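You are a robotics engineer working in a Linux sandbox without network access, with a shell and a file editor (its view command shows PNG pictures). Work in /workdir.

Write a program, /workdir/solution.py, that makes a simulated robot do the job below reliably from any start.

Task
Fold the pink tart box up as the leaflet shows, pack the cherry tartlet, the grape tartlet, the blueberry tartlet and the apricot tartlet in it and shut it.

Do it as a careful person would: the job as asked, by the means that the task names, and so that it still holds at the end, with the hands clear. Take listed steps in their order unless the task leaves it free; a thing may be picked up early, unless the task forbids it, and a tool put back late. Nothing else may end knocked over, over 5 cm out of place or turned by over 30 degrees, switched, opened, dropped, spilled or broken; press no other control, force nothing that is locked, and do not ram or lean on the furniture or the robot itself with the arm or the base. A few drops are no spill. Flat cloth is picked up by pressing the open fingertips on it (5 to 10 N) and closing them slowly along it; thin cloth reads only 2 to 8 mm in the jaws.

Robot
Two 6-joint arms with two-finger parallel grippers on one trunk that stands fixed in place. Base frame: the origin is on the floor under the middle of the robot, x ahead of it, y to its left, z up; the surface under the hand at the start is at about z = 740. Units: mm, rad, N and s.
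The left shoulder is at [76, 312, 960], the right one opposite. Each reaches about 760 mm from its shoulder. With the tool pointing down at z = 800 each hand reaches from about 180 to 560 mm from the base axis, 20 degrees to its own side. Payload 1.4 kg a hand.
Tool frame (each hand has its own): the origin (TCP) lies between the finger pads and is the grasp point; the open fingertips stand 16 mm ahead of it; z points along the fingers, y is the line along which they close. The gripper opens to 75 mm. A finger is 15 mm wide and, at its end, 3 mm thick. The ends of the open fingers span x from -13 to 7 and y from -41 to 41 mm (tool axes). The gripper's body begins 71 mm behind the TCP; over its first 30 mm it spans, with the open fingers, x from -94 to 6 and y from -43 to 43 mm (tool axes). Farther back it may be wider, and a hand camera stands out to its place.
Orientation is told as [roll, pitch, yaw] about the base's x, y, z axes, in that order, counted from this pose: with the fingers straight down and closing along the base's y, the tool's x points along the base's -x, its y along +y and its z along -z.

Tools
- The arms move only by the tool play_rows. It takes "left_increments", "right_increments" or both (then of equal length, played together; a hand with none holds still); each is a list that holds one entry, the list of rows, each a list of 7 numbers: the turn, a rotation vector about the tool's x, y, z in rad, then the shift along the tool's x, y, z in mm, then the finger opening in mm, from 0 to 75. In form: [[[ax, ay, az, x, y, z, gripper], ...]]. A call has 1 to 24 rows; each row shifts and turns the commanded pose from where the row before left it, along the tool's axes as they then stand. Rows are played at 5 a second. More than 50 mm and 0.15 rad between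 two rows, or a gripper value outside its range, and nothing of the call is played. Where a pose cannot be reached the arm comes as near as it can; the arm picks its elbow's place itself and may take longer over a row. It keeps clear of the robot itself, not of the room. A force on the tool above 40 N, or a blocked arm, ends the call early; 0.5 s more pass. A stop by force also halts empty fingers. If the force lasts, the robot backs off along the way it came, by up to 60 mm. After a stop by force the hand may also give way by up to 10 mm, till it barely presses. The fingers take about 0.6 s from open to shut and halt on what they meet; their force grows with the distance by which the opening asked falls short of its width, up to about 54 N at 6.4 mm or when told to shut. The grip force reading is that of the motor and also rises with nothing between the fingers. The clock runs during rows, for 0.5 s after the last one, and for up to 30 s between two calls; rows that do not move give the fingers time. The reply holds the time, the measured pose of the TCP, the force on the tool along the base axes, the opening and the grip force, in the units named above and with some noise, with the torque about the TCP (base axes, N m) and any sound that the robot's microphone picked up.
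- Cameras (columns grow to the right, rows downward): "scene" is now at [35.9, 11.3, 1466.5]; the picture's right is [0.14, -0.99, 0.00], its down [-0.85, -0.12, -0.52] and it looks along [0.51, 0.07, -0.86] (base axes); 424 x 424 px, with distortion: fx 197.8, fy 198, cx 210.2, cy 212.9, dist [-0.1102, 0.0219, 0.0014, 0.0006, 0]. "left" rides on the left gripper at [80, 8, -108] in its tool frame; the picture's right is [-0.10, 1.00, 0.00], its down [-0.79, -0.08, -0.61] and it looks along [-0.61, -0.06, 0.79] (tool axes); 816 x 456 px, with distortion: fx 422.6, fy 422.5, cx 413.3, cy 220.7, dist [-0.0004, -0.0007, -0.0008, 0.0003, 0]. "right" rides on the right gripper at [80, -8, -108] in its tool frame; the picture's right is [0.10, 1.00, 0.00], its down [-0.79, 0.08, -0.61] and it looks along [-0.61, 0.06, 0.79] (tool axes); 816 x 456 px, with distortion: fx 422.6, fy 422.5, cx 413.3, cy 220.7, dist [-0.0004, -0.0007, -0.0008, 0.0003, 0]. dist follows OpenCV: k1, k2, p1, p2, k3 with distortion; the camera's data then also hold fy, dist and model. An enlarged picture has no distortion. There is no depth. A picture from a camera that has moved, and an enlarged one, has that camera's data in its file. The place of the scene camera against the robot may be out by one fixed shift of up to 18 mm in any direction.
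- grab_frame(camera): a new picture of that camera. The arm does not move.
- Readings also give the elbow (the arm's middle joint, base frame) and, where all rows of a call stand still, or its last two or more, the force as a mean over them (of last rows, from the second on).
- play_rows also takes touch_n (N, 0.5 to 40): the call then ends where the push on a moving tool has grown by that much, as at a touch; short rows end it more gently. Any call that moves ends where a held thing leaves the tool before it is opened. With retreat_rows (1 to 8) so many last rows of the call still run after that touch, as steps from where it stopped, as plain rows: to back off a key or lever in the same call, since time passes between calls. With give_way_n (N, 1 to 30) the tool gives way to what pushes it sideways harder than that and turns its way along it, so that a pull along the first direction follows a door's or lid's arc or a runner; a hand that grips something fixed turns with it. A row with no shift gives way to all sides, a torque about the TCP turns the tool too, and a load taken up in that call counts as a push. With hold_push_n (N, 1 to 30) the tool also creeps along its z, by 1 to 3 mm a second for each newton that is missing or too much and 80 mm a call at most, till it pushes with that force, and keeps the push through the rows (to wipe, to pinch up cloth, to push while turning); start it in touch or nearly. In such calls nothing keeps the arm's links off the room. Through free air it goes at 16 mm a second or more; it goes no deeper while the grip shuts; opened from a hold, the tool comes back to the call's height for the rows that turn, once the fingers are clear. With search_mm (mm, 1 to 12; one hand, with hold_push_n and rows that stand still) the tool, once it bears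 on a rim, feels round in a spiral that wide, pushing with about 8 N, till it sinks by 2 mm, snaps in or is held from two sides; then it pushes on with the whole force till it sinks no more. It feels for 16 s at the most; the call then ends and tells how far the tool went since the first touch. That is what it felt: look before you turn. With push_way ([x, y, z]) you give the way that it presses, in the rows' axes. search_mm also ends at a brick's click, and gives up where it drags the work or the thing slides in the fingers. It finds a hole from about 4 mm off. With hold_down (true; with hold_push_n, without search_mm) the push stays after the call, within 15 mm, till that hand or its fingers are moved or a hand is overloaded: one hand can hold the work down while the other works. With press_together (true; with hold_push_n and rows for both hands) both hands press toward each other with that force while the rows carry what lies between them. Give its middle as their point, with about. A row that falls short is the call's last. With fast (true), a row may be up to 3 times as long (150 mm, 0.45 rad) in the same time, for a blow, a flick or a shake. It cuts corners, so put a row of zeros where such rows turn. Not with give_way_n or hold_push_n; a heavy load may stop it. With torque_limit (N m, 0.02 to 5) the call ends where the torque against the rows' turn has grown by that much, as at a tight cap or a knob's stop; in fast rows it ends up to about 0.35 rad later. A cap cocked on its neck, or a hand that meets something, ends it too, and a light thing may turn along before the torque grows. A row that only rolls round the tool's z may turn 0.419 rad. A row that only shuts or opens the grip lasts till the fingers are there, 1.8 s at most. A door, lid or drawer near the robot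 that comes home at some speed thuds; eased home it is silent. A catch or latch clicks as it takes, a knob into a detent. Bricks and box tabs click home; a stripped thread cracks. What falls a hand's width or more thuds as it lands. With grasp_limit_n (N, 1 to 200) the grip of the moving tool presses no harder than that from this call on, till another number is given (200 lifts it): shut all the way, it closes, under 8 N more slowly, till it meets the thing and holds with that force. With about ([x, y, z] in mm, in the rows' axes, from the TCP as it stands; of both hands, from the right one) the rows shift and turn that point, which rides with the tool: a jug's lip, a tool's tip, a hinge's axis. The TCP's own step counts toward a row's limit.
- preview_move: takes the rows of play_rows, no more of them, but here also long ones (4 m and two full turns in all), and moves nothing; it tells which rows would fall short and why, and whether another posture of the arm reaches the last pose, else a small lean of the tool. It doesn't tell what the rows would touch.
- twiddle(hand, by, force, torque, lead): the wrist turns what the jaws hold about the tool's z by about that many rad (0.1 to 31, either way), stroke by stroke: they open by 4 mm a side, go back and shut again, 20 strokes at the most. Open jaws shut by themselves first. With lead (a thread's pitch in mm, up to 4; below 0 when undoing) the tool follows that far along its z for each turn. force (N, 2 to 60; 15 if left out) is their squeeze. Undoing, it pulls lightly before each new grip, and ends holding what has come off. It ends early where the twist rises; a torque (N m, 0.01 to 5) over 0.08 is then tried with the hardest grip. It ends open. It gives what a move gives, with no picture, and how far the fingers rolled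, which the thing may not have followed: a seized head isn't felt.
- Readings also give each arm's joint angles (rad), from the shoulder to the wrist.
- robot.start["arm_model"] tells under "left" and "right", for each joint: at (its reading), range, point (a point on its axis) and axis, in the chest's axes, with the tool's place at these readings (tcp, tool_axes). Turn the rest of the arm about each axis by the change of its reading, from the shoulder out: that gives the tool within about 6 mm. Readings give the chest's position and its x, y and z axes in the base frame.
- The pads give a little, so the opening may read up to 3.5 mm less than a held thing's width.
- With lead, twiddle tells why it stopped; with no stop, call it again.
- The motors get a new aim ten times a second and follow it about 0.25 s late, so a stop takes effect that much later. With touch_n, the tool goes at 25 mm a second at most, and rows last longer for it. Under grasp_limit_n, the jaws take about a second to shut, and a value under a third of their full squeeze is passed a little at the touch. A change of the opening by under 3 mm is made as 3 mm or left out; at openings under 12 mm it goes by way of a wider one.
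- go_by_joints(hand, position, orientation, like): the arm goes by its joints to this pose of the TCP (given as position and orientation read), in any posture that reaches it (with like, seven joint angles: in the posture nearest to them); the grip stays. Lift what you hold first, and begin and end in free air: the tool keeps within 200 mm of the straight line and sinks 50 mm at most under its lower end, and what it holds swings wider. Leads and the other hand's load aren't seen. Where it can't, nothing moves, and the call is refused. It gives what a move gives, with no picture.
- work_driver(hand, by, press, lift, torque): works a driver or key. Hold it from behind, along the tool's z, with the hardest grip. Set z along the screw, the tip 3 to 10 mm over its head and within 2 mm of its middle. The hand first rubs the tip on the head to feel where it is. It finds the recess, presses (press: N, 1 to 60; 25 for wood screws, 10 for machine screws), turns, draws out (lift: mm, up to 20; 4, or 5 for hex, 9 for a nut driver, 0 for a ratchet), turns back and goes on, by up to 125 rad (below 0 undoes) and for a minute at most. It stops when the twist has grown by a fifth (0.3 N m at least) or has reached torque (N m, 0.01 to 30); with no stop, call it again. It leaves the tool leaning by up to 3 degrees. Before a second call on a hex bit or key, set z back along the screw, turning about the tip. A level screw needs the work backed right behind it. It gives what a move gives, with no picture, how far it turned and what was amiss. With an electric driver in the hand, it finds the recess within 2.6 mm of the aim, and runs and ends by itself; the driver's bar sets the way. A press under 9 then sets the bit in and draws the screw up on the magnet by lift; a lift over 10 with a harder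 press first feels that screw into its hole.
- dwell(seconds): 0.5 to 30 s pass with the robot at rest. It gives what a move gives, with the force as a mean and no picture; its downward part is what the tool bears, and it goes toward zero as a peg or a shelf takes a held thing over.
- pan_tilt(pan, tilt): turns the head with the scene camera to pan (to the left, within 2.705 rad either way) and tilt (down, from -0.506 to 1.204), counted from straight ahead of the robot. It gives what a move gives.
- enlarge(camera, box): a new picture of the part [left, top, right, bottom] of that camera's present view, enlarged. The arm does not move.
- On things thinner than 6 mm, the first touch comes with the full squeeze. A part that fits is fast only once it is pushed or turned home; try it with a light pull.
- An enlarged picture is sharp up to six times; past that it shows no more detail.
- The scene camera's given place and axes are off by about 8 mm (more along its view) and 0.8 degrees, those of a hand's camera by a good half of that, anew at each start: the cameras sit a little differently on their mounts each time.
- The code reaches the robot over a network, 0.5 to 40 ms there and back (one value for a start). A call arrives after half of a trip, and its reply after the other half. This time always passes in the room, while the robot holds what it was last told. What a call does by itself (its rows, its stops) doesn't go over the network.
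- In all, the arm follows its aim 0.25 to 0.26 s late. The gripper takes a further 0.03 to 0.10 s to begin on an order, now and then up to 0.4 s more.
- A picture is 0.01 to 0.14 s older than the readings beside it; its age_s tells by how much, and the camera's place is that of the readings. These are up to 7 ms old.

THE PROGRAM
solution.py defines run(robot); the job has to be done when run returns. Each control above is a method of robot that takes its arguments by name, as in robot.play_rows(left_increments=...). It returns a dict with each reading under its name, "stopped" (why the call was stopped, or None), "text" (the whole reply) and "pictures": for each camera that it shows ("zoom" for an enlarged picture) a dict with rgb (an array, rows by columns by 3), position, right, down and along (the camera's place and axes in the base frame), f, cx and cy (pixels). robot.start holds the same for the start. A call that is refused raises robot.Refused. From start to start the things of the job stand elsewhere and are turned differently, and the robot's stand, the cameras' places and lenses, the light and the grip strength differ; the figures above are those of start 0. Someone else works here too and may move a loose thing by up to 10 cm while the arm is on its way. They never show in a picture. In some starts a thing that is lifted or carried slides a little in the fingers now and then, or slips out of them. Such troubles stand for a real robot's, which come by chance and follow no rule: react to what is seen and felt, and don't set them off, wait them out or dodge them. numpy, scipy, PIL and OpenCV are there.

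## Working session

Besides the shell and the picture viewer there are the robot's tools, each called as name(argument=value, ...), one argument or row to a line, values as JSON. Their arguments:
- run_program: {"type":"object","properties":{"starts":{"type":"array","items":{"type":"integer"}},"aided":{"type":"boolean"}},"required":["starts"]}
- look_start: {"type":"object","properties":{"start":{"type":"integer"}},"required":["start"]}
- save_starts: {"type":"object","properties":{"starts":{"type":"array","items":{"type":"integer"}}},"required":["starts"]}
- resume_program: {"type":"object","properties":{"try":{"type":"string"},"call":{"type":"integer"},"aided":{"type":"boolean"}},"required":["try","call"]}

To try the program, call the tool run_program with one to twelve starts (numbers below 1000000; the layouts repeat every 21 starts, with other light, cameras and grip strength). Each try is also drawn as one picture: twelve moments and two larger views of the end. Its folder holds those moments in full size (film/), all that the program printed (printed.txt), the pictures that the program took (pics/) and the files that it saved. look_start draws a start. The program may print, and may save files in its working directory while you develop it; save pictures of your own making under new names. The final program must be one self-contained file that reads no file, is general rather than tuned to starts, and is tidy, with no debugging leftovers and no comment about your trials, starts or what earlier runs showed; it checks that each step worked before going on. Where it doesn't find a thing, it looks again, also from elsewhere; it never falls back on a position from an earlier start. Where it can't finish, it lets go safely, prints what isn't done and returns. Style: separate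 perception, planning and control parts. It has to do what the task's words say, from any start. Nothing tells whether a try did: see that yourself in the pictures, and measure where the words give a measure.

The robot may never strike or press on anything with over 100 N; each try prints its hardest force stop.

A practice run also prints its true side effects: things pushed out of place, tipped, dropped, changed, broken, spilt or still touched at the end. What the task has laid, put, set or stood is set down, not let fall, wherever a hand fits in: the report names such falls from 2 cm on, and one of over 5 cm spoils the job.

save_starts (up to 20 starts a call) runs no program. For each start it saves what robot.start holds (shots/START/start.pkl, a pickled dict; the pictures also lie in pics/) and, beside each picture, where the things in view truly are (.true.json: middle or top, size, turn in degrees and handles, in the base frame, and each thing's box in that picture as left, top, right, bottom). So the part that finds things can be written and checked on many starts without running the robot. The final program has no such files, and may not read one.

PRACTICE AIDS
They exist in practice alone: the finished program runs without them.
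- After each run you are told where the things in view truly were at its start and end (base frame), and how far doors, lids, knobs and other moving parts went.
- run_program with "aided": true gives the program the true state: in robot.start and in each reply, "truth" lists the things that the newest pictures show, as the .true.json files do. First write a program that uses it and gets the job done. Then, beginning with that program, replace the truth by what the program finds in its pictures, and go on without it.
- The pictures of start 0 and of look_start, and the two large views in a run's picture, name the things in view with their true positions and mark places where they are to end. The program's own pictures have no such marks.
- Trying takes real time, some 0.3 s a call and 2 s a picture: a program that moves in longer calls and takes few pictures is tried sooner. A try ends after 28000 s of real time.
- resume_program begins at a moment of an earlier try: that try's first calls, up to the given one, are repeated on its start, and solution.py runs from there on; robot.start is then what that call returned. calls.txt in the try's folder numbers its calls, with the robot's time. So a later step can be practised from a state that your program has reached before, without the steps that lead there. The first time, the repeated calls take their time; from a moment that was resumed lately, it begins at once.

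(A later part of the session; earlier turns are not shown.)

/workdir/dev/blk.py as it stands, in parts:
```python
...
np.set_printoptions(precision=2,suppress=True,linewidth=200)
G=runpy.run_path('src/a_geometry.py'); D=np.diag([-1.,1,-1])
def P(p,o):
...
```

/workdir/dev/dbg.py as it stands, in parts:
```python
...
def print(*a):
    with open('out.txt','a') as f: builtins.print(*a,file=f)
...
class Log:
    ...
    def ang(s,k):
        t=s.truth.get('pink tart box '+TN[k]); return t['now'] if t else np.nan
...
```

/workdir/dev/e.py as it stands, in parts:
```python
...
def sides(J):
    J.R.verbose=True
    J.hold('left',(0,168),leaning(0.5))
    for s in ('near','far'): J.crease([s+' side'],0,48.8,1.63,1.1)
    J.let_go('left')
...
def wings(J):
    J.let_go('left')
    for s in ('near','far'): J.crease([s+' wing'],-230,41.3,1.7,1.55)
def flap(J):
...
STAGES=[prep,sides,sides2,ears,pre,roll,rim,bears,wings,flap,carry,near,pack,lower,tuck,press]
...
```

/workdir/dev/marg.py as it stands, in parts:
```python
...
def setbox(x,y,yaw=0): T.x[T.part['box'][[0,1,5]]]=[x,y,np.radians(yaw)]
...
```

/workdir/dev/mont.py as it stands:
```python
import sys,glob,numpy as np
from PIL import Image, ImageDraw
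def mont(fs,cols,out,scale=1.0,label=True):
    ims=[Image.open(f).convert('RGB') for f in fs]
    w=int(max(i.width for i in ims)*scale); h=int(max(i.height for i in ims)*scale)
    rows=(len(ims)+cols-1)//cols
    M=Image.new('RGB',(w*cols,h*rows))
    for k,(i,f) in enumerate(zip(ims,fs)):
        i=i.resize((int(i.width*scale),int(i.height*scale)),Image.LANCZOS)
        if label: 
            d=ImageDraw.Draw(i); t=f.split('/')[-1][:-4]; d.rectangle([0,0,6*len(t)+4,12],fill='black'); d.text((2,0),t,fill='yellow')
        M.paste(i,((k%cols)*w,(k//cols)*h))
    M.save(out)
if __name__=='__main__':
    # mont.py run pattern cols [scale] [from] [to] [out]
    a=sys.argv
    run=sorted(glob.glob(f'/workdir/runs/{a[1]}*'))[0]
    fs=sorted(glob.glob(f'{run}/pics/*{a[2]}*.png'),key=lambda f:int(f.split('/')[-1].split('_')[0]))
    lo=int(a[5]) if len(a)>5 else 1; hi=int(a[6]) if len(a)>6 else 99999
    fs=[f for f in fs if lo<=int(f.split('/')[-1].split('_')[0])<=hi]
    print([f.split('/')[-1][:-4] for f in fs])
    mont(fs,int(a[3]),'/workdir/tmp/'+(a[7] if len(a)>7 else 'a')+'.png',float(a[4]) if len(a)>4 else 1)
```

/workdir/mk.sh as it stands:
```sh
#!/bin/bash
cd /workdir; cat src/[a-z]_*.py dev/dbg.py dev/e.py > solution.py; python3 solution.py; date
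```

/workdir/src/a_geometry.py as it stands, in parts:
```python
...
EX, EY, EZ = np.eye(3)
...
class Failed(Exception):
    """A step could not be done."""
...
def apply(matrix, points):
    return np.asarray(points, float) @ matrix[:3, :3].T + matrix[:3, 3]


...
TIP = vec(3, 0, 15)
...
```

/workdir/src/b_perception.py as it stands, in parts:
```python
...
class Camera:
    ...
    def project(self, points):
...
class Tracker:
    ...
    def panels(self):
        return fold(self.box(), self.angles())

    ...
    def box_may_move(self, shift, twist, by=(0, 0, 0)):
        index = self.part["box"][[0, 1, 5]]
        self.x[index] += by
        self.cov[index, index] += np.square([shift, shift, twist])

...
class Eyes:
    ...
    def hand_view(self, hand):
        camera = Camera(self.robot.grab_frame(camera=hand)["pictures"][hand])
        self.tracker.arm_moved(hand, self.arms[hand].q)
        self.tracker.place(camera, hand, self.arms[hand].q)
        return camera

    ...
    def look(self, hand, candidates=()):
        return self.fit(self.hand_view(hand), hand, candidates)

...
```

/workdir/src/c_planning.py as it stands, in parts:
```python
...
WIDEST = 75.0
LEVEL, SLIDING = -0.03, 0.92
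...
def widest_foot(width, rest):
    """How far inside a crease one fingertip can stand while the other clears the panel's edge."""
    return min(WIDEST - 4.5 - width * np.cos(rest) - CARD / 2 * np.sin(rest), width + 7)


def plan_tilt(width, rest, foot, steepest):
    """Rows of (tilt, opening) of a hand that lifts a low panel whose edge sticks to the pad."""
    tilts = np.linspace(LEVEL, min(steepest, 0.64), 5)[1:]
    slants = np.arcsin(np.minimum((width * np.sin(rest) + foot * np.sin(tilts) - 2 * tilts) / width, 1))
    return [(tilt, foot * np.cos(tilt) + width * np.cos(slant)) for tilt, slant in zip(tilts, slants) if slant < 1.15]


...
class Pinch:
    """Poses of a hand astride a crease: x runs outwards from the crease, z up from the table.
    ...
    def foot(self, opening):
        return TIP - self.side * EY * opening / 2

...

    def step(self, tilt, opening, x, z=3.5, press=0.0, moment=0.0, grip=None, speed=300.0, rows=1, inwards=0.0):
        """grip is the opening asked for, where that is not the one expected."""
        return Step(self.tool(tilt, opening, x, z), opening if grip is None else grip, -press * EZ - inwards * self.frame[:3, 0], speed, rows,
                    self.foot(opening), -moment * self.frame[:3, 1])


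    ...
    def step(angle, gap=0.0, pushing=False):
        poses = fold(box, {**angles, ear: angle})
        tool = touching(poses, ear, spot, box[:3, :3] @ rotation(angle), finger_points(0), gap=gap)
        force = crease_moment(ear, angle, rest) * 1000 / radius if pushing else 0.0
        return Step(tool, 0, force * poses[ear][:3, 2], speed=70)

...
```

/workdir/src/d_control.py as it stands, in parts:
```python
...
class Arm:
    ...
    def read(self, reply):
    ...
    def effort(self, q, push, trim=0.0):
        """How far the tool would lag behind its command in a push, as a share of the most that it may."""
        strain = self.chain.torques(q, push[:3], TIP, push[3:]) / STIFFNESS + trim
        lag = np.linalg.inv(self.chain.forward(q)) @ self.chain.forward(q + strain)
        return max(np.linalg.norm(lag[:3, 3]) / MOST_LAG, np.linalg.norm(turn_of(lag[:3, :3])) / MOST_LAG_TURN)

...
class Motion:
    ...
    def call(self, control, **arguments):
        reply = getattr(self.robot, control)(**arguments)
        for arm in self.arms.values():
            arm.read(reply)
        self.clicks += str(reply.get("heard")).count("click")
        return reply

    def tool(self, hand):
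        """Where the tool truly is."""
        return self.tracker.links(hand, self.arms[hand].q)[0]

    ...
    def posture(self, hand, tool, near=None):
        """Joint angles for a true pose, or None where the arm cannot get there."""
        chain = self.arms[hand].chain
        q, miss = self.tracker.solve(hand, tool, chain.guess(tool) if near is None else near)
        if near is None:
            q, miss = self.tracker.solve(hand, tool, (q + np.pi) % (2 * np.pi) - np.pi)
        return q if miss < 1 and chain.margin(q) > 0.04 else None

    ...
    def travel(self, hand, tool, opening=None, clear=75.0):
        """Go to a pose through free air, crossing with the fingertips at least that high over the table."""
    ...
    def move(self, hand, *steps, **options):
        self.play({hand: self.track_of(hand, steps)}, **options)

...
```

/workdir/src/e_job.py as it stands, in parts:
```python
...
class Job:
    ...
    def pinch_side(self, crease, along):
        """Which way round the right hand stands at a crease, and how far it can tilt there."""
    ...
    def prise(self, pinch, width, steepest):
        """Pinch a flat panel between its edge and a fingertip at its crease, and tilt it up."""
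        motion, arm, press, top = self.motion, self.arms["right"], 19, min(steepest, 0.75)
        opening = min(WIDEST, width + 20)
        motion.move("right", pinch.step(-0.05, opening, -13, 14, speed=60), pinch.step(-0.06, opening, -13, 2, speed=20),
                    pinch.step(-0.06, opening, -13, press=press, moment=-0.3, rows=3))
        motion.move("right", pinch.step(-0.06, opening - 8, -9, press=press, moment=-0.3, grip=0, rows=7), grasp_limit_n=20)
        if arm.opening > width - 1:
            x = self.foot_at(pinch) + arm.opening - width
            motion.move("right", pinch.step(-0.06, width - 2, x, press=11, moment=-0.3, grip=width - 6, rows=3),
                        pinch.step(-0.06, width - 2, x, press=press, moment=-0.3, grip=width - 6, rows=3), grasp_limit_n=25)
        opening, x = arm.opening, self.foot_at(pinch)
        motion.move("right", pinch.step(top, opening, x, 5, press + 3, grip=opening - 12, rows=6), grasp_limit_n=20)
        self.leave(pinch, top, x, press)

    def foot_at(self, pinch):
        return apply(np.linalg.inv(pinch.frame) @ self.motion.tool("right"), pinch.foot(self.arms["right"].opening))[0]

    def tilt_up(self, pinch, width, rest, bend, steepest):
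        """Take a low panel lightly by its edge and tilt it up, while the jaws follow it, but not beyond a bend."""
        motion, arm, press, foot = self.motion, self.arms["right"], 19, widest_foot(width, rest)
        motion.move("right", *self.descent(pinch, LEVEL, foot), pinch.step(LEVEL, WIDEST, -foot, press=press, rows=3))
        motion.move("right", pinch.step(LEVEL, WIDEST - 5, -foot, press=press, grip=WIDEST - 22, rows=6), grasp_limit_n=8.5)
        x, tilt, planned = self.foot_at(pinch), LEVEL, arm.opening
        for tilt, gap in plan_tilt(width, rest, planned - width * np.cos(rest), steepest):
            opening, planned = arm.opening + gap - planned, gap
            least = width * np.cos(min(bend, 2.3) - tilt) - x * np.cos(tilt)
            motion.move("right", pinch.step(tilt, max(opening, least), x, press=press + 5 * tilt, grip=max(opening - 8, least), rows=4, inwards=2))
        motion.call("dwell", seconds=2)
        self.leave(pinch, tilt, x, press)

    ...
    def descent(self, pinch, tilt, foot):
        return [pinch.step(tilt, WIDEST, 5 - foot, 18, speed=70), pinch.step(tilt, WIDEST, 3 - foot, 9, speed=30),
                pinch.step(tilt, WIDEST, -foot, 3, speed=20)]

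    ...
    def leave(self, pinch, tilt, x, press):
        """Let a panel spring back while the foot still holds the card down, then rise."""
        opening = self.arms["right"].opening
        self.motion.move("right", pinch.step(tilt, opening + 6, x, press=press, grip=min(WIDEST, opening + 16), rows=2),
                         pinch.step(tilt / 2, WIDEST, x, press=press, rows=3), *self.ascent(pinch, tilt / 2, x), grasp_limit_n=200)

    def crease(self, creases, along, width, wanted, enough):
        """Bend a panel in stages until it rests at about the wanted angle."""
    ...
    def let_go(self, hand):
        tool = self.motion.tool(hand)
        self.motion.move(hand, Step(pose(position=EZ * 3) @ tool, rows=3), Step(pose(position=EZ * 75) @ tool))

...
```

```bash
cd /workdir && cat > tmp/m.py <<'E'
exec(open('dev/marg.py').read())
A=M.arms['right']
for c,al in (('far side',0),('far wing',-230),('far wing',-205)):
  for b in ((420,-188,0),(397,-188,0),(360,-188,0),(360,-130,0)):
    setbox(*b); side,_=J.pinch_side(c,al); P=Pinch(T.panels(),c,al,side); o=[]
    for inw in (2,0,-2,-4):
        o.append(' '.join(f'{19/A.effort(M.posture("right",s.tool),s.push):.0f}' for s in [P.step(t,45,-28,press=19,inwards=inw) for t in (0.2,0.33,0.46,0.6)]))
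    print(c,al,b,' | '.join(o))
E
python3 tmp/m.py; for s in 2 4 5 6 13 18; do awk '/== CP .* prep/,/== CP .* sides /' runs/067_start$s/out.txt | grep -o "FS=[0-9]*/[0-9]* score" | cut -d/ -f2 | tr -d 'score\n'; echo -n " | "; awk '/== CP .* bears/,/== CP .* wings /' runs/067_start$s/out.txt | grep -o "[NF]W=[0-9]*/[0-9]* score" | sed 's/=[0-9]*\//=/' | tr -d 'score\n'; echo; done; grep -h "blocked" runs/0[3-6]*/out.txt | cut -c1-120 | sort | uniq -c
```

```text
far side 0 (420, -188, 0) 19 17 15 13 | 23 20 17 15 | 28 24 20 17 | 35 30 25 21
far side 0 (397, -188, 0) 20 18 15 14 | 25 21 18 16 | 31 26 22 19 | 40 33 27 22
far side 0 (360, -188, 0) 23 19 16 14 | 28 23 20 17 | 37 29 24 20 | 49 39 31 25
far side 0 (360, -130, 0) 23 19 17 15 | 27 23 20 18 | 34 29 24 21 | 43 37 30 25
far wing -230 (420, -188, 0) 19 17 15 13 | 23 20 17 15 | 29 24 20 18 | 36 30 25 21
far wing -230 (397, -188, 0) 21 18 16 14 | 25 21 18 16 | 32 26 22 19 | 40 34 27 23
far wing -230 (360, -188, 0) 23 19 16 15 | 29 24 20 17 | 37 30 25 20 | 49 40 32 25
far wing -230 (360, -130, 0) 22 18 15 14 | 28 23 19 16 | 38 30 23 19 | 52 41 31 23
far wing -205 (420, -188, 0) 19 17 15 13 | 23 20 17 15 | 29 24 20 18 | 37 31 25 21
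far wing -205 (397, -188, 0) 21 18 15 13 | 25 21 18 16 | 32 26 22 18 | 41 34 27 23
far wing -205 (360, -188, 0) 23 19 16 14 | 29 23 19 17 | 38 30 24 20 | 51 41 32 24
far wing -205 (360, -130, 0) 22 18 15 13 | 28 22 18 15 | 37 29 23 18 | 52 40 30 23
7 18 27 33 64 78  | 
7 16 23 32 50 70  | NW=14 NW=37 NW=79 NW=97 FW=2 FW=9 FW=18 FW=19 FW=21 FW=23 FW=25 FW=28 FW=31 FW=61 FW=90 
7 19 29 37 65  | NW=13 NW=35 NW=82 NW=98 FW=2 FW=12 FW=21 FW=27 FW=34 FW=67 FW=89 FW=96 
7 19 26 34 64  | NW=1 NW=12 NW=32 NW=70 NW=96 FW=8 FW=14 FW=17 FW=18 FW=20 FW=21 FW=22 FW=23 FW=30 FW=31 FW=38 
6 13 23 33 63 78  | NW=13 NW=34 NW=78 NW=97 
8 17 24 32 40 64  | NW=16 NW=39 NW=82 NW=98 FW=9 FW=18 FW=23 FW=29 FW=31 FW=32 FW=35 FW=62 FW=93 
      2 FAILED a move was cut short (stopped in row 6 (left hand): the arm was blocked (hand on something outside); the commande
      1 far side: a move was cut short (stopped in row 4 (right hand): the arm was blocked (hand on something outside); the comm
      2 far side: a move was cut short (stopped in row 7 (right hand): the arm was blocked (hand on something outside); the comm
      2 far side: a move was cut short (stopped in row 9 (right hand): the arm was blocked (hand on something outside); the comm
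      1 far wing: a move was cut short (stopped in row 4 (left hand): the arm was blocked (hand on something outside); the comma
      1 far wing: a move was cut short (stopped in row 9 (right hand): the arm was blocked; the commanded pose is now the measur
```

```bash
cd /workdir && awk '/NW=97\/97/,0' runs/067_start13/out.txt | cut -c1-130 | sed -n '2,32p'; awk '/NW=96\/96/,0' runs/067_start6/out.txt | cut -c1-130 | sed -n '10,26p'
```

```text
#453 tilt_up r[50 -235 3][116 -235 2] e[1 -5 -0] F[5 -1 18] g66/8 | (412,-188,2)y4 
#454 tilt_up r[54 -236 3][112 -236 9] e[-0 -6 -0] F[4 -0 17] g59/6 | (411,-188,2)y4 FW=19 
#455 tilt_up r[55 -234 3][107 -234 16] e[2 -4 -0] F[4 -1 18] g54/8 | (410,-188,2)y3 FW=26 
#456 tilt_up r[57 -234 4][103 -234 22] e[5 -4 1] F[7 -1 13] g50/6 | FW=34 
#457 tilt_up r[58 -235 5][92 -234 22] e[3 -4 -1] F[6 -0 9] g39/0 | (409,-187,2)y3 FW=14 
#459 leave r[62 -234 72][137 -234 75] e[9 -4 4] F[-6 2 1] g75/0 | (406,-187,2)y2 
  look#461 r 0.59 38 err(3,-8,-1) FW=14/14 score
#462 tilt_up r[48 -234 3][123 -235 1] e[1 -4 -1] F[3 0 20] g75/0 | 
#463 tilt_up r[49 -234 4][116 -234 2] e[1 -4 0] F[4 -0 17] g67/6 | FW=15 
#464 tilt_up r[51 -234 4][113 -234 9] e[-0 -4 -0] F[4 -2 16] g62/11 | FW=26 
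#465 tilt_up r[52 -234 4][108 -234 16] e[2 -4 0] F[6 -1 17] g57/7 | FW=38 
#466 tilt_up r[56 -234 4][100 -234 21] e[3 -4 -0] F[5 1 12] g47/1 | (403,-186,2)y1 FW=34 
#467 tilt_up r[55 -234 5][88 -234 22] e[3 -4 0] F[5 0 11] g37/2 | (398,-185,2)y-1 FW=31 
#469 leave r[64 -233 76][139 -233 79] e[12 -4 7] F[-6 1 1] g75/0 | (396,-185,2)y-1 FW=17 
  look#471 r 0.79 44 err(3,-7,-1) FW=17/17 score
#472 tilt_up r[48 -233 3][122 -233 1] e[1 -3 -1] F[4 -1 20] g75/0 | 
#473 tilt_up r[48 -233 3][115 -233 2] e[0 -3 0] F[4 -1 16] g67/6 | FW=18 
```

```bash
cd /workdir && cat > tmp/ed.py <<'E'
def sub(path,a,b,n=1):
    s=open(path).read(); assert s.count(a)>=1,(path,a); assert n==0 or s.count(a)==n,(path,a,s.count(a)); open(path,'w').write(s.replace(a,b))
def cut(path,a,b,new):
    """replace from the start of a up to the start of b"""
    s=open(path).read(); assert s.count(a)==1,(a,s.count(a)); i=s.index(a); j=s.index(b,i+len(a)) if b else len(s); open(path,'w').write(s[:i]+new+s[j:])
A='src/a_geometry.py'; B='src/b_perception.py'; C='src/c_planning.py'; D='src/d_control.py'; E='src/e_job.py'; P='dev/e.py'; G='dev/dbg.py'
E
python3 - <<'E'
exec(open('tmp/ed.py').read())
cut(E,'''        motion, arm, press, foot = self.motion, self.arms["right"], 19, widest_foot''','''        motion.call("dwell", seconds=2)''','''        motion, arm, press, foot = self.motion, self.arms["right"], 20, widest_foot(width, rest)
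        motion.move("right", *self.descent(pinch, LEVEL, foot), pinch.step(LEVEL, WIDEST, -foot, press=press, rows=3))
        motion.move("right", pinch.step(LEVEL, WIDEST - 5, -foot, press=press, grip=WIDEST - 22, rows=12), grasp_limit_n=4.5)
        x, tilt, planned = self.foot_at(pinch), LEVEL, arm.opening
        for tilt, gap in plan_tilt(width, rest, planned - width * np.cos(rest), steepest):
            opening, planned = arm.opening + gap - planned, gap
            least = width * np.cos(min(bend, 2.3) - tilt) - x * np.cos(tilt)
            motion.move("right", self.eased(pinch, tilt, max(opening, least), x, press=press + 3 * tilt, grip=max(opening - 12, least), rows=8))
''')
sub(E,'''    def foot_at(self, pinch):''','''    def eased(self, pinch, *place, **more):
        """A step whose push leans outwards as far as is needed for the wrist to bear it."""
        steps = [pinch.step(*place, **more, outwards=force) for force in np.arange(0, 3.1, 0.5)]
        q = self.motion.posture("right", steps[0].tool)
        return next((step for step in steps if q is None or self.arms["right"].effort(q, step.push) < 1), steps[-1])

    def foot_at(self, pinch):''')
sub(C,'inwards=0.0','outwards=0.0'); sub(C,'-press * EZ - inwards * self.frame[:3, 0]','outwards * self.frame[:3, 0] - press * EZ')
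sub(E,'''motion.move("right", pinch.step(top, opening, x, 5, press + 3, grip=opening - 12, rows=6), grasp_limit_n=20)''','''motion.move("right", self.eased(pinch, top, opening, x, 5, press + 3, grip=opening - 12, rows=6), grasp_limit_n=20)''')
sub(P,"    for s in ('near','far'): J.crease([s+' wing'],-230,41.3,1.7,1.55)","    J.R.verbose=True\n    for s in ('far','near'): J.crease([s+' wing'],-230,41.3,1.7,1.55)\n    raise Failed('stop')")
E
./mk.sh
```

```text
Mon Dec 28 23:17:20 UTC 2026
```

resume_program(
  try="runs/067_start13",
  call=417,
  aided=true,
)

```text
start 13: the program ran to its end; ended at 767 s after 85 calls; force stops 1, the hardest at 40 N; side effects: none; picture: runs/068_start13/film.png
truly, at the start (base frame, mm): pink tart box middle [510.0, -142.0, 742.0], turned 180.0 degrees; cherry tartlet middle [547.0, 182.0, 762.0], turned 100.0 degrees; grape tartlet middle [532.0, 267.0, 762.0], turned 123.0 degrees; blueberry tartlet middle [448.0, 164.0, 762.0], turned 146.0 degrees; apricot tartlet middle [433.0, 249.0, 762.0], turned 169.0 degrees; pink tart box right front ear middle [404.0, -29.0, 741.0], turned to 0.0 degrees (shut 90.0, open 0.0); pink tart box right side middle [404.0, -141.0, 742.0], turned to -0.0 degrees (shut 90.0, open 0.0); pink tart box front wall middle [510.0, -30.0, 741.0], turned to 0.0 degrees (shut 90.0, open 0.0); pink tart box wall top middle [510.0, -2.0, 741.0], turned to -0.0 degrees (shut 90.0, open 0.0); pink tart box right back ear middle [404.0, -252.0, 742.0], turned to -0.0 degrees (shut 90.0, open 0.0); pink tart box inner wall middle [510.0, 25.0, 741.0], turned to -0.0 degrees (shut 90.0, open 0.0); pink tart box back wall middle [510.0, -253.0, 742.0], turned to -0.0 degrees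 (shut 90.0, open 0.0); pastry board middle [490.0, 216.0, 746.0], turned 100.0 degrees; pink tart box left front ear middle [616.0, -29.0, 741.0], turned to 0.0 degrees (shut 90.0, open 0.0); pink tart box right lid wing middle [414.0, -362.0, 741.0], turned to 0.0 degrees (shut 90.0, open 0.0); pink tart box left side middle [616.0, -142.0, 742.0], turned to -0.0 degrees (shut 90.0, open 0.0)
truly, at the end (base frame, mm): pink tart box middle [406.0, -198.0, 742.0], turned 167.0 degrees; cherry tartlet middle [547.0, 182.0, 762.0], turned 100.0 degrees; pink tart box inside top [405.0, -200.0, 743.0], turned 167.0 degrees; grape tartlet middle [532.0, 267.0, 762.0], turned 123.0 degrees; blueberry tartlet middle [448.0, 164.0, 762.0], turned 146.0 degrees; apricot tartlet middle [433.0, 249.0, 762.0], turned 169.0 degrees; pink tart box wall top middle [424.0, -117.0, 790.0], turned to 90.9 degrees (shut 90.0, open 0.0); pink tart box left lid wing middle [450.0, -435.0, 742.0], turned to 0.1 degrees (shut 90.0, open 0.0); pink tart box inner wall middle [424.0, -121.0, 766.0], turned to 88.2 degrees (shut 90.0, open 0.0); pink tart box right side middle [326.0, -180.0, 766.0], turned to 90.0 degrees (shut 90.0, open 0.0); pink tart box front wall middle [425.0, -114.0, 766.0], turned to 89.4 degrees (shut 90.0, open 0.0); pink tart box left side middle [486.0, -217.0, 766.0], turned to 89.3 degrees (shut 90.0, open 0.0); pink tart box left front ear middle [476.0, -129.0, 766.0], turned to 89.6 degrees (shut 90.0, open 0.0); pink tart box right back ear middle [334.0, -269.0, 766.0], turned to 87.2 degrees (shut 90.0, open 0.0); pink tart box left back ear middle [440.0, -294.0, 766.0], turned to 85.5 degrees (shut 90.0, open 0.0); pink tart box back wall middle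 [381.0, -307.0, 742.0], turned to -0.0 degrees (shut 90.0, open 0.0)
truly, parts that move: pink tart box right front ear turns from 90 (shut) to 0 (open) degrees: 0 at the start, -78.6 to 154.8 on the way, 89.6 at the end; pink tart box right side turns from 90 (shut) to 0 (open) degrees: -0 at the start, -0 to 161.1 on the way, 90 at the end; pink tart box front wall turns from 90 (shut) to 0 (open) degrees: 0 at the start, 0 to 91 on the way, 89.4 at the end; pink tart box wall top turns from 90 (shut) to 0 (open) degrees: -0 at the start, -0.2 to 98 on the way, 90.9 at the end; pink tart box right back ear turns from 90 (shut) to 0 (open) degrees: -0 at the start, -78.6 to 155 on the way, 87.2 at the end; pink tart box inner wall turns from 90 (shut) to 0 (open) degrees: -0 at the start, -0 to 110 on the way, 88.2 at the end; pink tart box back wall turns from 90 (shut) to 0 (open) degrees: -0 at the start, -0.7 to 0.2 on the way, -0 at the end; pink tart box left front ear turns from 90 (shut) to 0 (open) degrees: 0 at the start, -23.8 to 148.7 on the way, 89.6 at the end
```

```bash
cd /workdir; cut -c1-130 runs/068*/out.txt | head -75
```

```text
resumed /workdir/runs/067_start13/cp417.pkl
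#418 let_go l[-6 2 72] e[2 -3 -4] F[-0 -0 -3] g0/45 | (398,-199,2)y-4 NS=90 FS=89 NFE=90 FFE=90 NBE=88 FBE=86 front=89 rim=91 inne
  look#420 r 0.81 52 err(9,7,1) 
#421 prise r[68 -230 5][129 -230 2] e[4 0 2] F[-7 2 17] g61/1 | 
#422 prise r[77 -230 5][121 -230 3] e[4 -0 2] F[-2 0 16] g44/8 | (400,-199,2)y-4 
#423 prise r[83 -230 5][119 -229 3] e[2 0 1] F[-3 1 20] g37/8 | (399,-199,2)y-4 
#424 prise r[83 -230 5][105 -230 15] e[-5 0 -3] F[-2 0 17] g24/0 | (401,-199,2)y-4 
#425 leave r[94 -231 75][169 -231 78] e[8 -1 7] F[-7 0 0] g74/0 | (399,-198,2)y-5 
  look#428 r 0.96 55 err(9,1,1) FW=-0/0 score
#429 prise r[67 -236 5][128 -236 2] e[3 -6 2] F[-5 3 18] g62/0 | 
#430 prise r[71 -235 5][121 -236 2] e[1 -6 1] F[-1 0 17] g50/17 | (402,-199,2)y-4 
#431 prise r[82 -237 5][119 -237 2] e[1 -7 1] F[-4 0 20] g37/9 | (401,-199,2)y-5 
#432 prise r[82 -237 5][105 -237 18] e[-4 -7 -3] F[-3 1 18] g27/0 | (402,-199,2)y-4 
#433 leave r[95 -233 77][170 -233 81] e[10 -3 9] F[-6 2 0] g75/0 | (401,-199,2)y-5 
  look#435 r 0.84 49 err(9,2,1) FW=-0/0 score
#436 prise r[67 -233 5][128 -234 2] e[3 -4 2] F[-7 2 18] g60/0 | 
#437 prise r[72 -234 5][121 -234 2] e[2 -4 2] F[0 -1 18] g49/17 | (403,-200,2)y-5 
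#438 prise r[83 -235 5][119 -235 3] e[2 -5 2] F[-4 2 20] g36/9 | (402,-200,2)y-5 
#439 prise r[83 -234 5][106 -234 18] e[-4 -4 -2] F[-2 2 18] g26/0 | (403,-200,2)y-5 
#440 leave r[97 -233 77][172 -233 81] e[11 -3 9] F[-5 2 1] g75/0 | (401,-200,2)y-6 
  look#443 r 0.81 47 err(8,5,1) FW=-0/0 score
#444 prise r[66 -230 5][127 -230 2] e[2 -0 2] F[-6 1 17] g61/0 | 
#445 prise r[78 -230 5][121 -230 3] e[5 -0 2] F[-1 1 17] g44/16 | (403,-201,2)y-6 FW=1 
#446 prise r[84 -230 5][120 -230 3] e[2 0 1] F[-3 1 21] g36/5 | (403,-200,2)y-6 
#447 prise r[85 -229 4][108 -229 16] e[-4 1 -3] F[-1 2 18] g26/0 | FW=0 
#448 leave r[95 -231 74][169 -231 76] e[8 -1 5] F[-6 1 0] g74/0 | 
  look#450 r 0.83 48 err(8,6,1) FW=-0/0 score
#451 prise r[66 -231 5][127 -231 2] e[2 -1 2] F[-6 1 17] g61/0 | 
#452 prise r[83 -231 5][121 -231 3] e[7 -1 2] F[-3 0 16] g39/15 | (405,-201,2)y-5 FW=2 
#453 prise r[83 -231 4][108 -231 16] e[-4 -1 -3] F[-1 1 15] g28/0 | FW=0 
#454 leave r[91 -231 74][166 -232 77] e[6 -2 5] F[-7 0 -0] g75/0 | (403,-200,2)y-7 
  look#456 r 0.82 47 err(8,6,1) FW=-0/0 score
#457 prise r[66 -233 5][126 -233 2] e[1 -3 2] F[-8 2 18] g61/0 | 
#458 prise r[74 -232 5][121 -233 3] e[2 -3 2] F[-2 1 17] g47/16 | (405,-201,2)y-6 
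#459 prise r[82 -233 5][118 -233 3] e[1 -3 2] F[-4 1 20] g36/8 | (404,-200,2)y-7 
#460 prise r[82 -232 5][106 -232 16] e[-4 -2 -3] F[-1 0 15] g26/0 | (405,-200,2)y-7 
#461 leave r[92 -232 74][166 -232 77] e[7 -2 5] F[-5 -0 0] g74/0 | (404,-200,1)y-8 
  look#463 r 0.81 47 err(7,6,1) FW=-0/0 score
#464 prise r[64 -233 5][125 -234 2] e[0 -3 2] F[-4 2 17] g61/0 | (404,-200,2)y-8 
#465 prise r[73 -233 5][121 -234 3] e[2 -3 2] F[-0 1 17] g48/17 | (405,-201,2)y-7 
#466 prise r[82 -233 5][119 -234 3] e[1 -3 1] F[-3 1 20] g38/9 | (405,-200,2)y-8 FW=1 
#467 prise r[83 -231 5][108 -231 17] e[-3 -1 -3] F[-0 0 15] g27/0 | (406,-200,2)y-8 FW=0 
#468 leave r[91 -232 74][166 -232 77] e[6 -2 6] F[-6 1 0] g75/0 | (405,-200,2)y-8 
  look#470 r 0.78 46 err(8,7,1) FW=-0/0 score
#471 prise r[65 -231 5][126 -231 2] e[1 -1 2] F[-2 -0 16] g61/0 | 
#472 prise r[78 -231 5][121 -231 3] e[5 -1 2] F[0 -0 17] g43/14 | (406,-201,2)y-8 FW=2 
#473 prise r[84 -231 5][120 -231 3] e[3 -1 2] F[-3 -1 20] g36/6 | 
#474 prise r[86 -230 5][106 -230 15] e[-4 -0 -3] F[-0 0 13] g23/0 | (407,-201,2)y-8 FW=0 
#475 leave r[94 -231 74][169 -231 77] e[7 -1 5] F[-7 1 0] g75/0 | (406,-200,2)y-8 
  look#477 r 0.75 44 err(8,6,1) FW=-0/0 score
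#478 prise r[64 -234 5][124 -235 2] e[-1 -4 2] F[-7 1 17] g60/0 | 
#479 prise r[81 -235 5][120 -235 3] e[6 -5 2] F[-0 0 18] g39/16 | (407,-201,2)y-8 FW=2 
#480 prise r[84 -233 4][109 -233 17] e[-2 -3 -3] F[-1 -0 14] g28/0 | (408,-201,2)y-8 FW=0 
#481 leave r[91 -231 73][166 -232 76] e[7 -2 5] F[-7 0 1] g75/0 | (405,-200,2)y-10 
  look#483 r 0.86 50 err(9,6,1) FW=-0/0 score
#484 prise r[63 -235 5][124 -236 2] e[-1 -6 2] F[-8 2 18] g61/0 | 
#485 prise r[79 -236 5][121 -236 3] e[5 -6 2] F[2 0 17] g42/16 | (407,-201,2)y-9 FW=2 
#486 prise r[84 -236 5][120 -236 3] e[3 -6 2] F[-3 0 20] g36/6 | (407,-200,2)y-10 
#487 prise r[84 -234 5][107 -235 16] e[-4 -5 -3] F[-1 1 17] g26/0 | (407,-200,2)y-9 FW=0 
#488 leave r[93 -233 74][168 -233 77] e[7 -3 6] F[-6 0 1] g74/0 | (405,-199,2)y-11 
  look#490 r 0.78 45 err(8,6,1) FW=-0/0 score
#491 prise r[63 -233 5][124 -234 2] e[-1 -4 2] F[-5 2 17] g61/0 | 
#492 prise r[74 -234 5][121 -235 3] e[2 -4 2] F[-1 2 17] g47/16 | (407,-200,2)y-11 FW=1 
#493 prise r[82 -234 5][118 -235 3] e[1 -4 1] F[-3 1 20] g36/8 | 
#494 prise r[83 -233 4][107 -233 16] e[-3 -3 -3] F[-2 1 17] g27/0 | FW=0 
#495 leave r[91 -232 73][166 -232 76] e[6 -2 5] F[-6 0 0] g75/0 | (406,-199,2)y-12 
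  look#497 r 0.88 51 err(8,6,1) FW=-0/0 score
#498 prise r[65 -234 5][125 -234 2] e[0 -4 2] F[-4 2 17] g61/0 | 
#499 prise r[79 -234 5][120 -235 4] e[5 -4 2] F[-1 1 16] g41/8 | (407,-199,2)y-12 FW=2 
#500 prise r[83 -234 5][119 -235 3] e[3 -5 2] F[-3 2 20] g37/8 | 
#501 prise r[82 -234 5][105 -234 16] e[-5 -4 -3] F[-1 -0 16] g26/0 | FW=0 
#502 leave r[91 -232 74][166 -232 77] e[5 -2 5] F[-6 0 0] g75/0 | (406,-198,2)y-13 
FAILED the far wing does not stay up ['exp:2127', 'wings:2107', 'crease:1576']
END 502 767.2 (406,-198,2)y-13 NS=90 FS=89 NFE=90 FFE=90 NBE=87 FBE=86 front=89 rim=91 inner=88 
```

```bash
cd /workdir && cat >> dev/e.py <<'E'
def probe(J):
    J.R.verbose=True; J.let_go('left'); M=J.motion; c='far wing'; width=41.3
    side,steepest=J.pinch_side(c,-230); M.travel("right", Pinch(J.tracker.panels(), c, -230, side).tool(0, WIDEST, -22, 78), WIDEST); J.eyes.look('right')
    pinch=Pinch(J.tracker.panels(), c, -230, side); arm=M.arms['right']; press=19; opening=width+20
    def shot():
        cam=J.eyes.hand_view('right'); p=cam.project(apply(M.tool('right'),TIP)); J.R.enlarge(camera='right',box=[int(p[0]-120),int(p[1]-45),int(p[0]+120),int(p[1]+45)])
    M.move("right", pinch.step(-0.05, opening, -13, 14, speed=60), pinch.step(-0.06, opening, -13, 2, speed=20), pinch.step(-0.06, opening, -13, press=press, moment=-0.3, rows=3))
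    M.move("right", pinch.step(-0.06, opening - 8, -9, press=press, moment=-0.3, grip=0, rows=7), grasp_limit_n=20); shot()
    x = J.foot_at(pinch) + arm.opening - width
    M.move("right", pinch.step(-0.06, width - 2, x, press=11, moment=-0.3, grip=width - 6, rows=3), pinch.step(-0.06, width - 2, x, press=press, moment=-0.3, grip=width - 6, rows=3), grasp_limit_n=25); shot()
    opening, x = arm.opening, J.foot_at(pinch)
    for t in (0.0,0.1,0.25):
        M.move("right", J.eased(pinch, t, opening, x, 4, press + 3, grip=opening - 12, rows=3), grasp_limit_n=20); shot()
    raise Failed('stop')
STAGES[8]=probe
E
./mk.sh
```

```text
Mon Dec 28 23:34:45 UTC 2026
```

resume_program(
  try="runs/067_start13",
  call=417,
  aided=true,
)

```text
start 13: the program ran to its end; ended at 599 s after 19 calls; force stops 0; side effects: tart box left dust is still touched; picture: runs/069_start13/film.png
truly, at the start (base frame, mm): pink tart box middle [510.0, -142.0, 742.0], turned 180.0 degrees; cherry tartlet middle [547.0, 182.0, 762.0], turned 100.0 degrees; grape tartlet middle [532.0, 267.0, 762.0], turned 123.0 degrees; blueberry tartlet middle [448.0, 164.0, 762.0], turned 146.0 degrees; apricot tartlet middle [433.0, 249.0, 762.0], turned 169.0 degrees; pink tart box right front ear middle [404.0, -29.0, 741.0], turned to 0.0 degrees (shut 90.0, open 0.0); pink tart box right side middle [404.0, -141.0, 742.0], turned to -0.0 degrees (shut 90.0, open 0.0); pink tart box front wall middle [510.0, -30.0, 741.0], turned to 0.0 degrees (shut 90.0, open 0.0); pink tart box wall top middle [510.0, -2.0, 741.0], turned to -0.0 degrees (shut 90.0, open 0.0); pink tart box right back ear middle [404.0, -252.0, 742.0], turned to -0.0 degrees (shut 90.0,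 open 0.0); pink tart box inner wall middle [510.0, 25.0, 741.0], turned to -0.0 degrees (shut 90.0, open 0.0); pink tart box back wall middle [510.0, -253.0, 742.0], turned to -0.0 degrees (shut 90.0, open 0.0); pastry board middle [490.0, 216.0, 746.0], turned 100.0 degrees; pink tart box left front ear middle [616.0, -29.0, 741.0], turned to 0.0 degrees (shut 90.0, open 0.0); pink tart box right lid wing middle [414.0, -362.0, 741.0], turned to 0.0 degrees (shut 90.0, open 0.0); pink tart box left side middle [616.0, -142.0, 742.0], turned to -0.0 degrees (shut 90.0, open 0.0)
truly, at the end (base frame, mm): pink tart box middle [401.0, -199.0, 742.0], turned 176.0 degrees; pink tart box inside top [401.0, -201.0, 743.0], turned 176.0 degrees; grape tartlet middle [532.0, 267.0, 762.0], turned 123.0 degrees; pink tart box left lid wing middle [483.0, -425.0, 741.0], turned to 0.0 degrees (shut 90.0, open 0.0); pink tart box wall top middle [406.0, -116.0, 790.0], turned to 90.9 degrees (shut 90.0, open 0.0); pink tart box inner wall middle [406.0, -119.0, 766.0], turned to 88.2 degrees (shut 90.0, open 0.0); pink tart box lid middle [387.0, -416.0, 741.0], turned to 0.0 degrees (shut 90.0, open 0.0); pink tart box right side middle [320.0, -194.0, 766.0], turned to 90.0 degrees (shut 90.0, open 0.0); pink tart box front wall middle [407.0, -112.0, 766.0], turned to 89.4 degrees (shut 90.0, open 0.0); pink tart box left side middle [483.0, -204.0, 766.0], turned to 89.4 degrees (shut 90.0, open 0.0); pink tart box right back ear middle [342.0, -280.0, 766.0], turned to 87.4 degrees (shut 90.0, open 0.0); pink tart box lid flap middle [381.0, -517.0, 742.0], turned to 0.1 degrees (shut 90.0, open 0.0); pink tart box left back ear middle [450.0, -288.0, 766.0], turned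 to 85.7 degrees (shut 90.0, open 0.0); pink tart box back wall middle [394.0, -310.0, 742.0], turned to -0.0 degrees (shut 90.0, open 0.0); pink tart box right lid wing middle [291.0, -413.0, 742.0], turned to 0.1 degrees (shut 90.0, open 0.0); box leaflet middle [782.0, -228.0, 873.0], turned -93.0 degrees
truly, parts that move: pink tart box right front ear turns from 90 (shut) to 0 (open) degrees: 0 at the start, 0 to 0 on the way, 0 at the end; pink tart box right side turns from 90 (shut) to 0 (open) degrees: -0 at the start, -0 to 90 on the way, 90 at the end; pink tart box front wall turns from 90 (shut) to 0 (open) degrees: 0 at the start, 0 to 89.4 on the way, 89.4 at the end; pink tart box wall top turns from 90 (shut) to 0 (open) degrees: -0 at the start, -0 to 90.9 on the way, 90.9 at the end; pink tart box right back ear turns from 90 (shut) to 0 (open) degrees: -0 at the start, -0 to 87.5 on the way, 87.4 at the end; pink tart box inner wall turns from 90 (shut) to 0 (open) degrees: -0 at the start, -0 to 88.2 on the way, 88.2 at the end; pink tart box back wall turns from 90 (shut) to 0 (open) degrees: -0 at the start, -0.1 to -0 on the way, -0 at the end; pink tart box left front ear turns from 90 (shut) to 0 (open) degrees: 0 at the start, 0 to 89.6 on the way, 89.6 at the end
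```

```bash
cd /workdir && cut -c1-130 runs/069*/out.txt | tail -10; python3 dev/mont.py 069 zoom 2 0.9
```

```text
#418 let_go l[-6 2 73] e[1 -4 -4] F[-0 -0 -2] g0/44 | (398,-199,2)y-4 NS=90 FS=89 FFE=90 NBE=88 FBE=86 front=89 rim=91 inner=88 
  look#420 r 0.79 50 err(9,7,1) 
#421 probe r[68 -231 5][129 -230 2] e[4 -1 2] F[-7 1 16] g61/0 | 
#422 probe r[81 -230 5][121 -230 3] e[7 -0 2] F[-2 0 18] g40/17 | (400,-199,2)y-4 FW=2 
#425 probe r[83 -230 4][120 -230 2] e[2 -0 1] F[-2 0 20] g37/8 | 
#428 probe r[84 -230 5][120 -230 5] e[0 0 1] F[3 0 22] g36/16 | FW=4 
#431 probe r[83 -230 5][119 -229 9] e[-0 0 1] F[2 1 20] g36/16 | FW=10 
#434 probe r[85 -230 5][108 -230 10] e[-4 0 -1] F[-0 0 20] g24/0 | (401,-199,2)y-4 FW=0 
FAILED stop ['exp:2127', 'probe:2141']
END 436 598.6 (401,-199,2)y-4 NS=90 FS=89 NBE=87 FBE=86 front=89 rim=91 inner=88 
['473_zoom', '476_zoom', '479_zoom', '482_zoom', '485_zoom']
```

View /workdir/tmp/a.png

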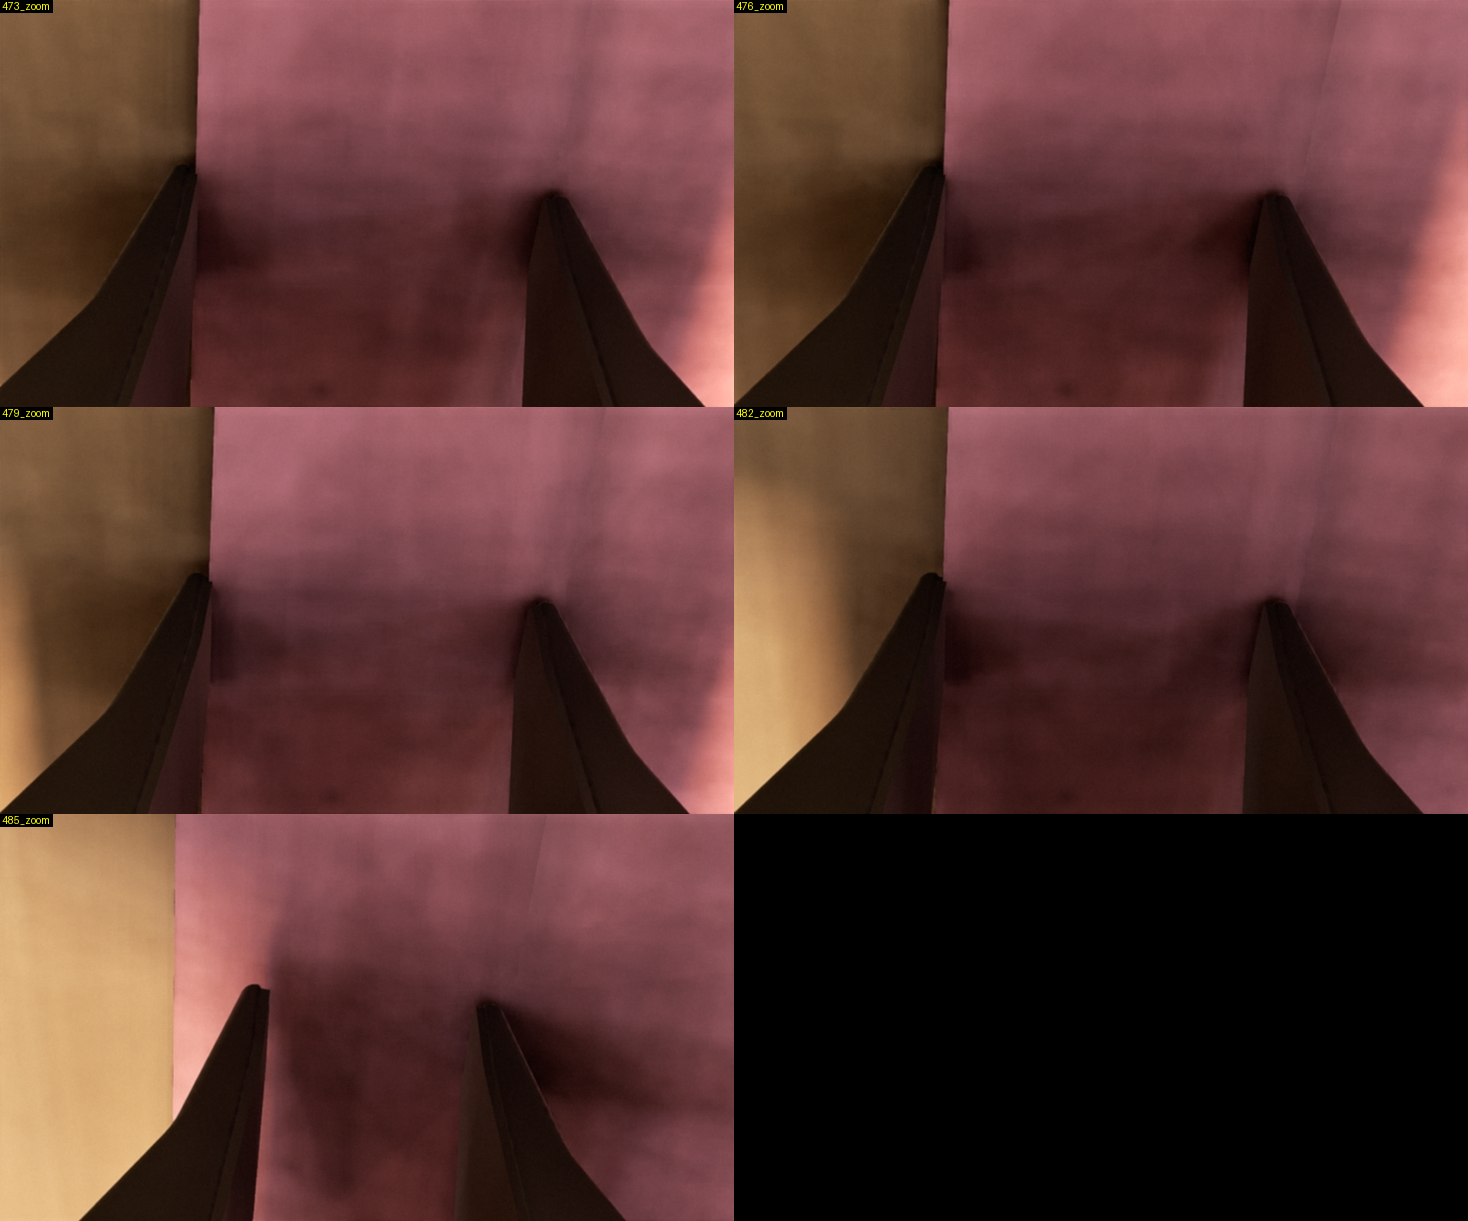

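```bash
cd /workdir && python3 - <<'E'
import re,glob
for f in sorted(glob.glob('runs/06[57]_*/out.txt')+glob.glob('runs/066_start19/out.txt')):
    L=open(f).read().split('\n'); i=0; out=[]
    while i<len(L):
        if ' prise r' in L[i]:
            blk=[]
            while ' prise r' in L[i]: blk.append(L[i]); i+=1
            g=[re.search(r' g(\d+)/(\d+)',l).group(0)[2:] for l in blk[1:]]
            tips=re.search(r'r\[(\S+) (\S+) (\S+)\]\[(\S+) (\S+) (\S+)\]',blk[-2] if len(blk)>1 else blk[0]).groups()
            a=re.findall(r'(NS|FS|NW|FW|flap)=(\d+)',blk[-1]); x,y=int(tips[0]),int(tips[1])
            w='flap' if y<-280 else ('N' if x<0 else 'F')+('W' if y<-150 else 'S')
            out.append(f"{w} z{tips[2]},{tips[5]} {' '.join(g)} ->{a[-1][1] if a else 0}")
        else: i+=1
    print(f[5:-8],' | '.join(out[:7]))
E
```

```text
065_start0 NS z2,0 49/15 45/16 ->43
065_start1 NS z3,1 44/19 42/19 ->42 | FS z1,-1 47/12 38/13 ->46 | NW z3,2 39/18 38/19 ->45 | FW z1,-1 40/10 37/18 ->47 | flap z2,-0 48/16 37/6 ->45
065_start4 NS z4,1 49/16 44/17 ->41 | FS z2,-1 46/15 45/16 ->45 | NW z4,2 47/16 37/4 ->41 | FW z3,-0 46/17 33/0 ->5 | FW z3,0 46/16 34/0 ->0 | FW z3,0 47/17 34/0 ->0 | FW z2,-0 45/16 33/0 ->7
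065_start6 NS z4,2 50/16 46/16 ->42 | FS z2,-1 50/14 37/0 ->2 | FS z2,-1 47/5 45/16 ->47 | NW z4,2 46/16 37/15 ->46 | FW z3,0 46/16 33/0 ->5 | FW z3,0 47/16 36/0 ->11 | flap z3,1 49/15 39/6 ->48
066_start19 NS z4,1 48/16 44/4 43/16 ->41 | FS z2,-1 52/16 45/12 45/18 ->46 | NW z4,2 48/17 37/10 36/17 ->40 | FW z2,0 47/16 37/12 37/18 ->46 | flap z4,1 49/16 38/13 36/16 ->46
067_start13 NS z3,0 57/17 44/8 44/16 ->38 | FS z4,1 46/8 35/0 ->0 | FS z3,1 48/8 45/14 34/0 ->5 | FS z3,1 48/17 44/8 44/16 ->38 | NW z4,2 52/17 37/10 36/16 ->38 | FW z5,2 46/16 37/7 27/0 ->0 | FW z5,3 48/17 38/16 26/0 ->0
067_start18 NS z3,0 47/14 45/20 ->41 | FS z0,-2 49/19 46/12 44/21 ->29 | NW z4,1 42/12 37/9 37/20 ->42 | FW z2,0 39/14 38/18 ->30 | flap z10,7  ->0 | flap z11,8  ->0 | flap z10,7  ->0
067_start2 NS z4,1 48/15 44/8 44/16 ->38 | FS z3,0 50/3 45/9 44/17 ->28
067_start4 NS z4,1 49/17 44/8 44/16 ->40 | FS z2,-0 49/16 44/7 44/16 ->29 | NW z4,2 49/16 38/11 37/16 ->40 | FW z2,0 43/16 36/5 23/0 ->0 | FW z2,-0 45/16 37/9 37/18 ->31 | flap z4,2 46/16 36/8 36/16 ->4 | flap z4,2 46/15 36/7 36/17 ->4
067_start5 NS z4,1 49/16 44/7 44/16 ->39 | FS z3,0 49/9 44/9 44/17 ->31 | NW z4,2 48/16 38/10 37/17 ->38 | FW z4,1 44/17 37/10 26/0 ->0 | FW z4,1 44/9 38/11 38/17 ->35 | flap z4,2 49/16 38/10 36/12 ->45
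067_start6 NS z4,2 49/16 44/6 43/16 ->42 | FS z2,-0 49/16 45/7 45/16 ->29 | NW z4,2 47/16 36/5 23/0 ->0 | NW z5,2 46/16 37/6 36/16 ->40 | FW z3,0 48/16 37/8 37/16 ->29
```

```bash
cd /workdir && python3 - <<'E'
exec(open('tmp/ed.py').read())
cut(P,'def probe(J):',None,'''def probe(J):
    J.let_go('left'); M=J.motion; c='far wing'; width=41.3; arm=M.arms['right']
    for v in VAR:
        v={**dict(t0=-0.06,m=-0.3,P=20,N=22,rows=6,second=True,top=0.46),**v}
        side,steepest=J.pinch_side(c,-230); M.travel("right", Pinch(J.tracker.panels(), c, -230, side).tool(0, WIDEST, -22, 78), WIDEST); J.eyes.look('right')
        pinch=Pinch(J.tracker.panels(), c, -230, side); press=19; opening=width+20; t0,m=v['t0'],v['m']; o=[]
        def note(): o.append(f"{arm.opening:.1f}/{arm.grip_force:.0f} z{[round(apply(np.linalg.inv(pinch.frame)@M.tool('right'),pinch.foot(s*arm.opening))[2],1) for s in (1,-1)]} {J.R.ang(c):.0f}")
        M.move("right", pinch.step(-0.05, opening, -13, 14, speed=60), pinch.step(-0.06, opening, -13, 2, speed=20), pinch.step(-0.06, opening, -13, press=press, moment=-0.3, rows=3))
        M.move("right", pinch.step(t0, opening - 8, -9, press=press, moment=m, grip=0, rows=7), grasp_limit_n=v['P']); note()
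        if v['second']:
            x = J.foot_at(pinch) + arm.opening - width
            M.move("right", pinch.step(t0, width - 2, x, press=11, moment=m, grip=width - 6, rows=3), pinch.step(t0, width - 2, x, press=press, moment=m, grip=width - 6, rows=3), grasp_limit_n=v['P']+5); note()
        opening, x = arm.opening, J.foot_at(pinch)
        M.move("right", J.eased(pinch, v['top'], opening, x, 5, v['N'], grip=opening - 12, rows=v['rows']), grasp_limit_n=v['P']); note()
        J.leave(pinch, v['top'], x, press); print('VAR',v,*o,'rest',J.R.ang(c)); J.tracker.box_may_move(6,0.04)
        if J.R.ang(c)>6: break
    raise Failed('stop')
STAGES[8]=probe
VAR=[dict(rows=2),dict(P=12),dict(P=30),dict(N=14),dict(t0=-0.1,m=-0.5),dict(t0=-0.1,m=-0.5,P=14,N=16,rows=3)]
''')
E
./mk.sh
```

```text
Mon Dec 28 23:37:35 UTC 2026
```

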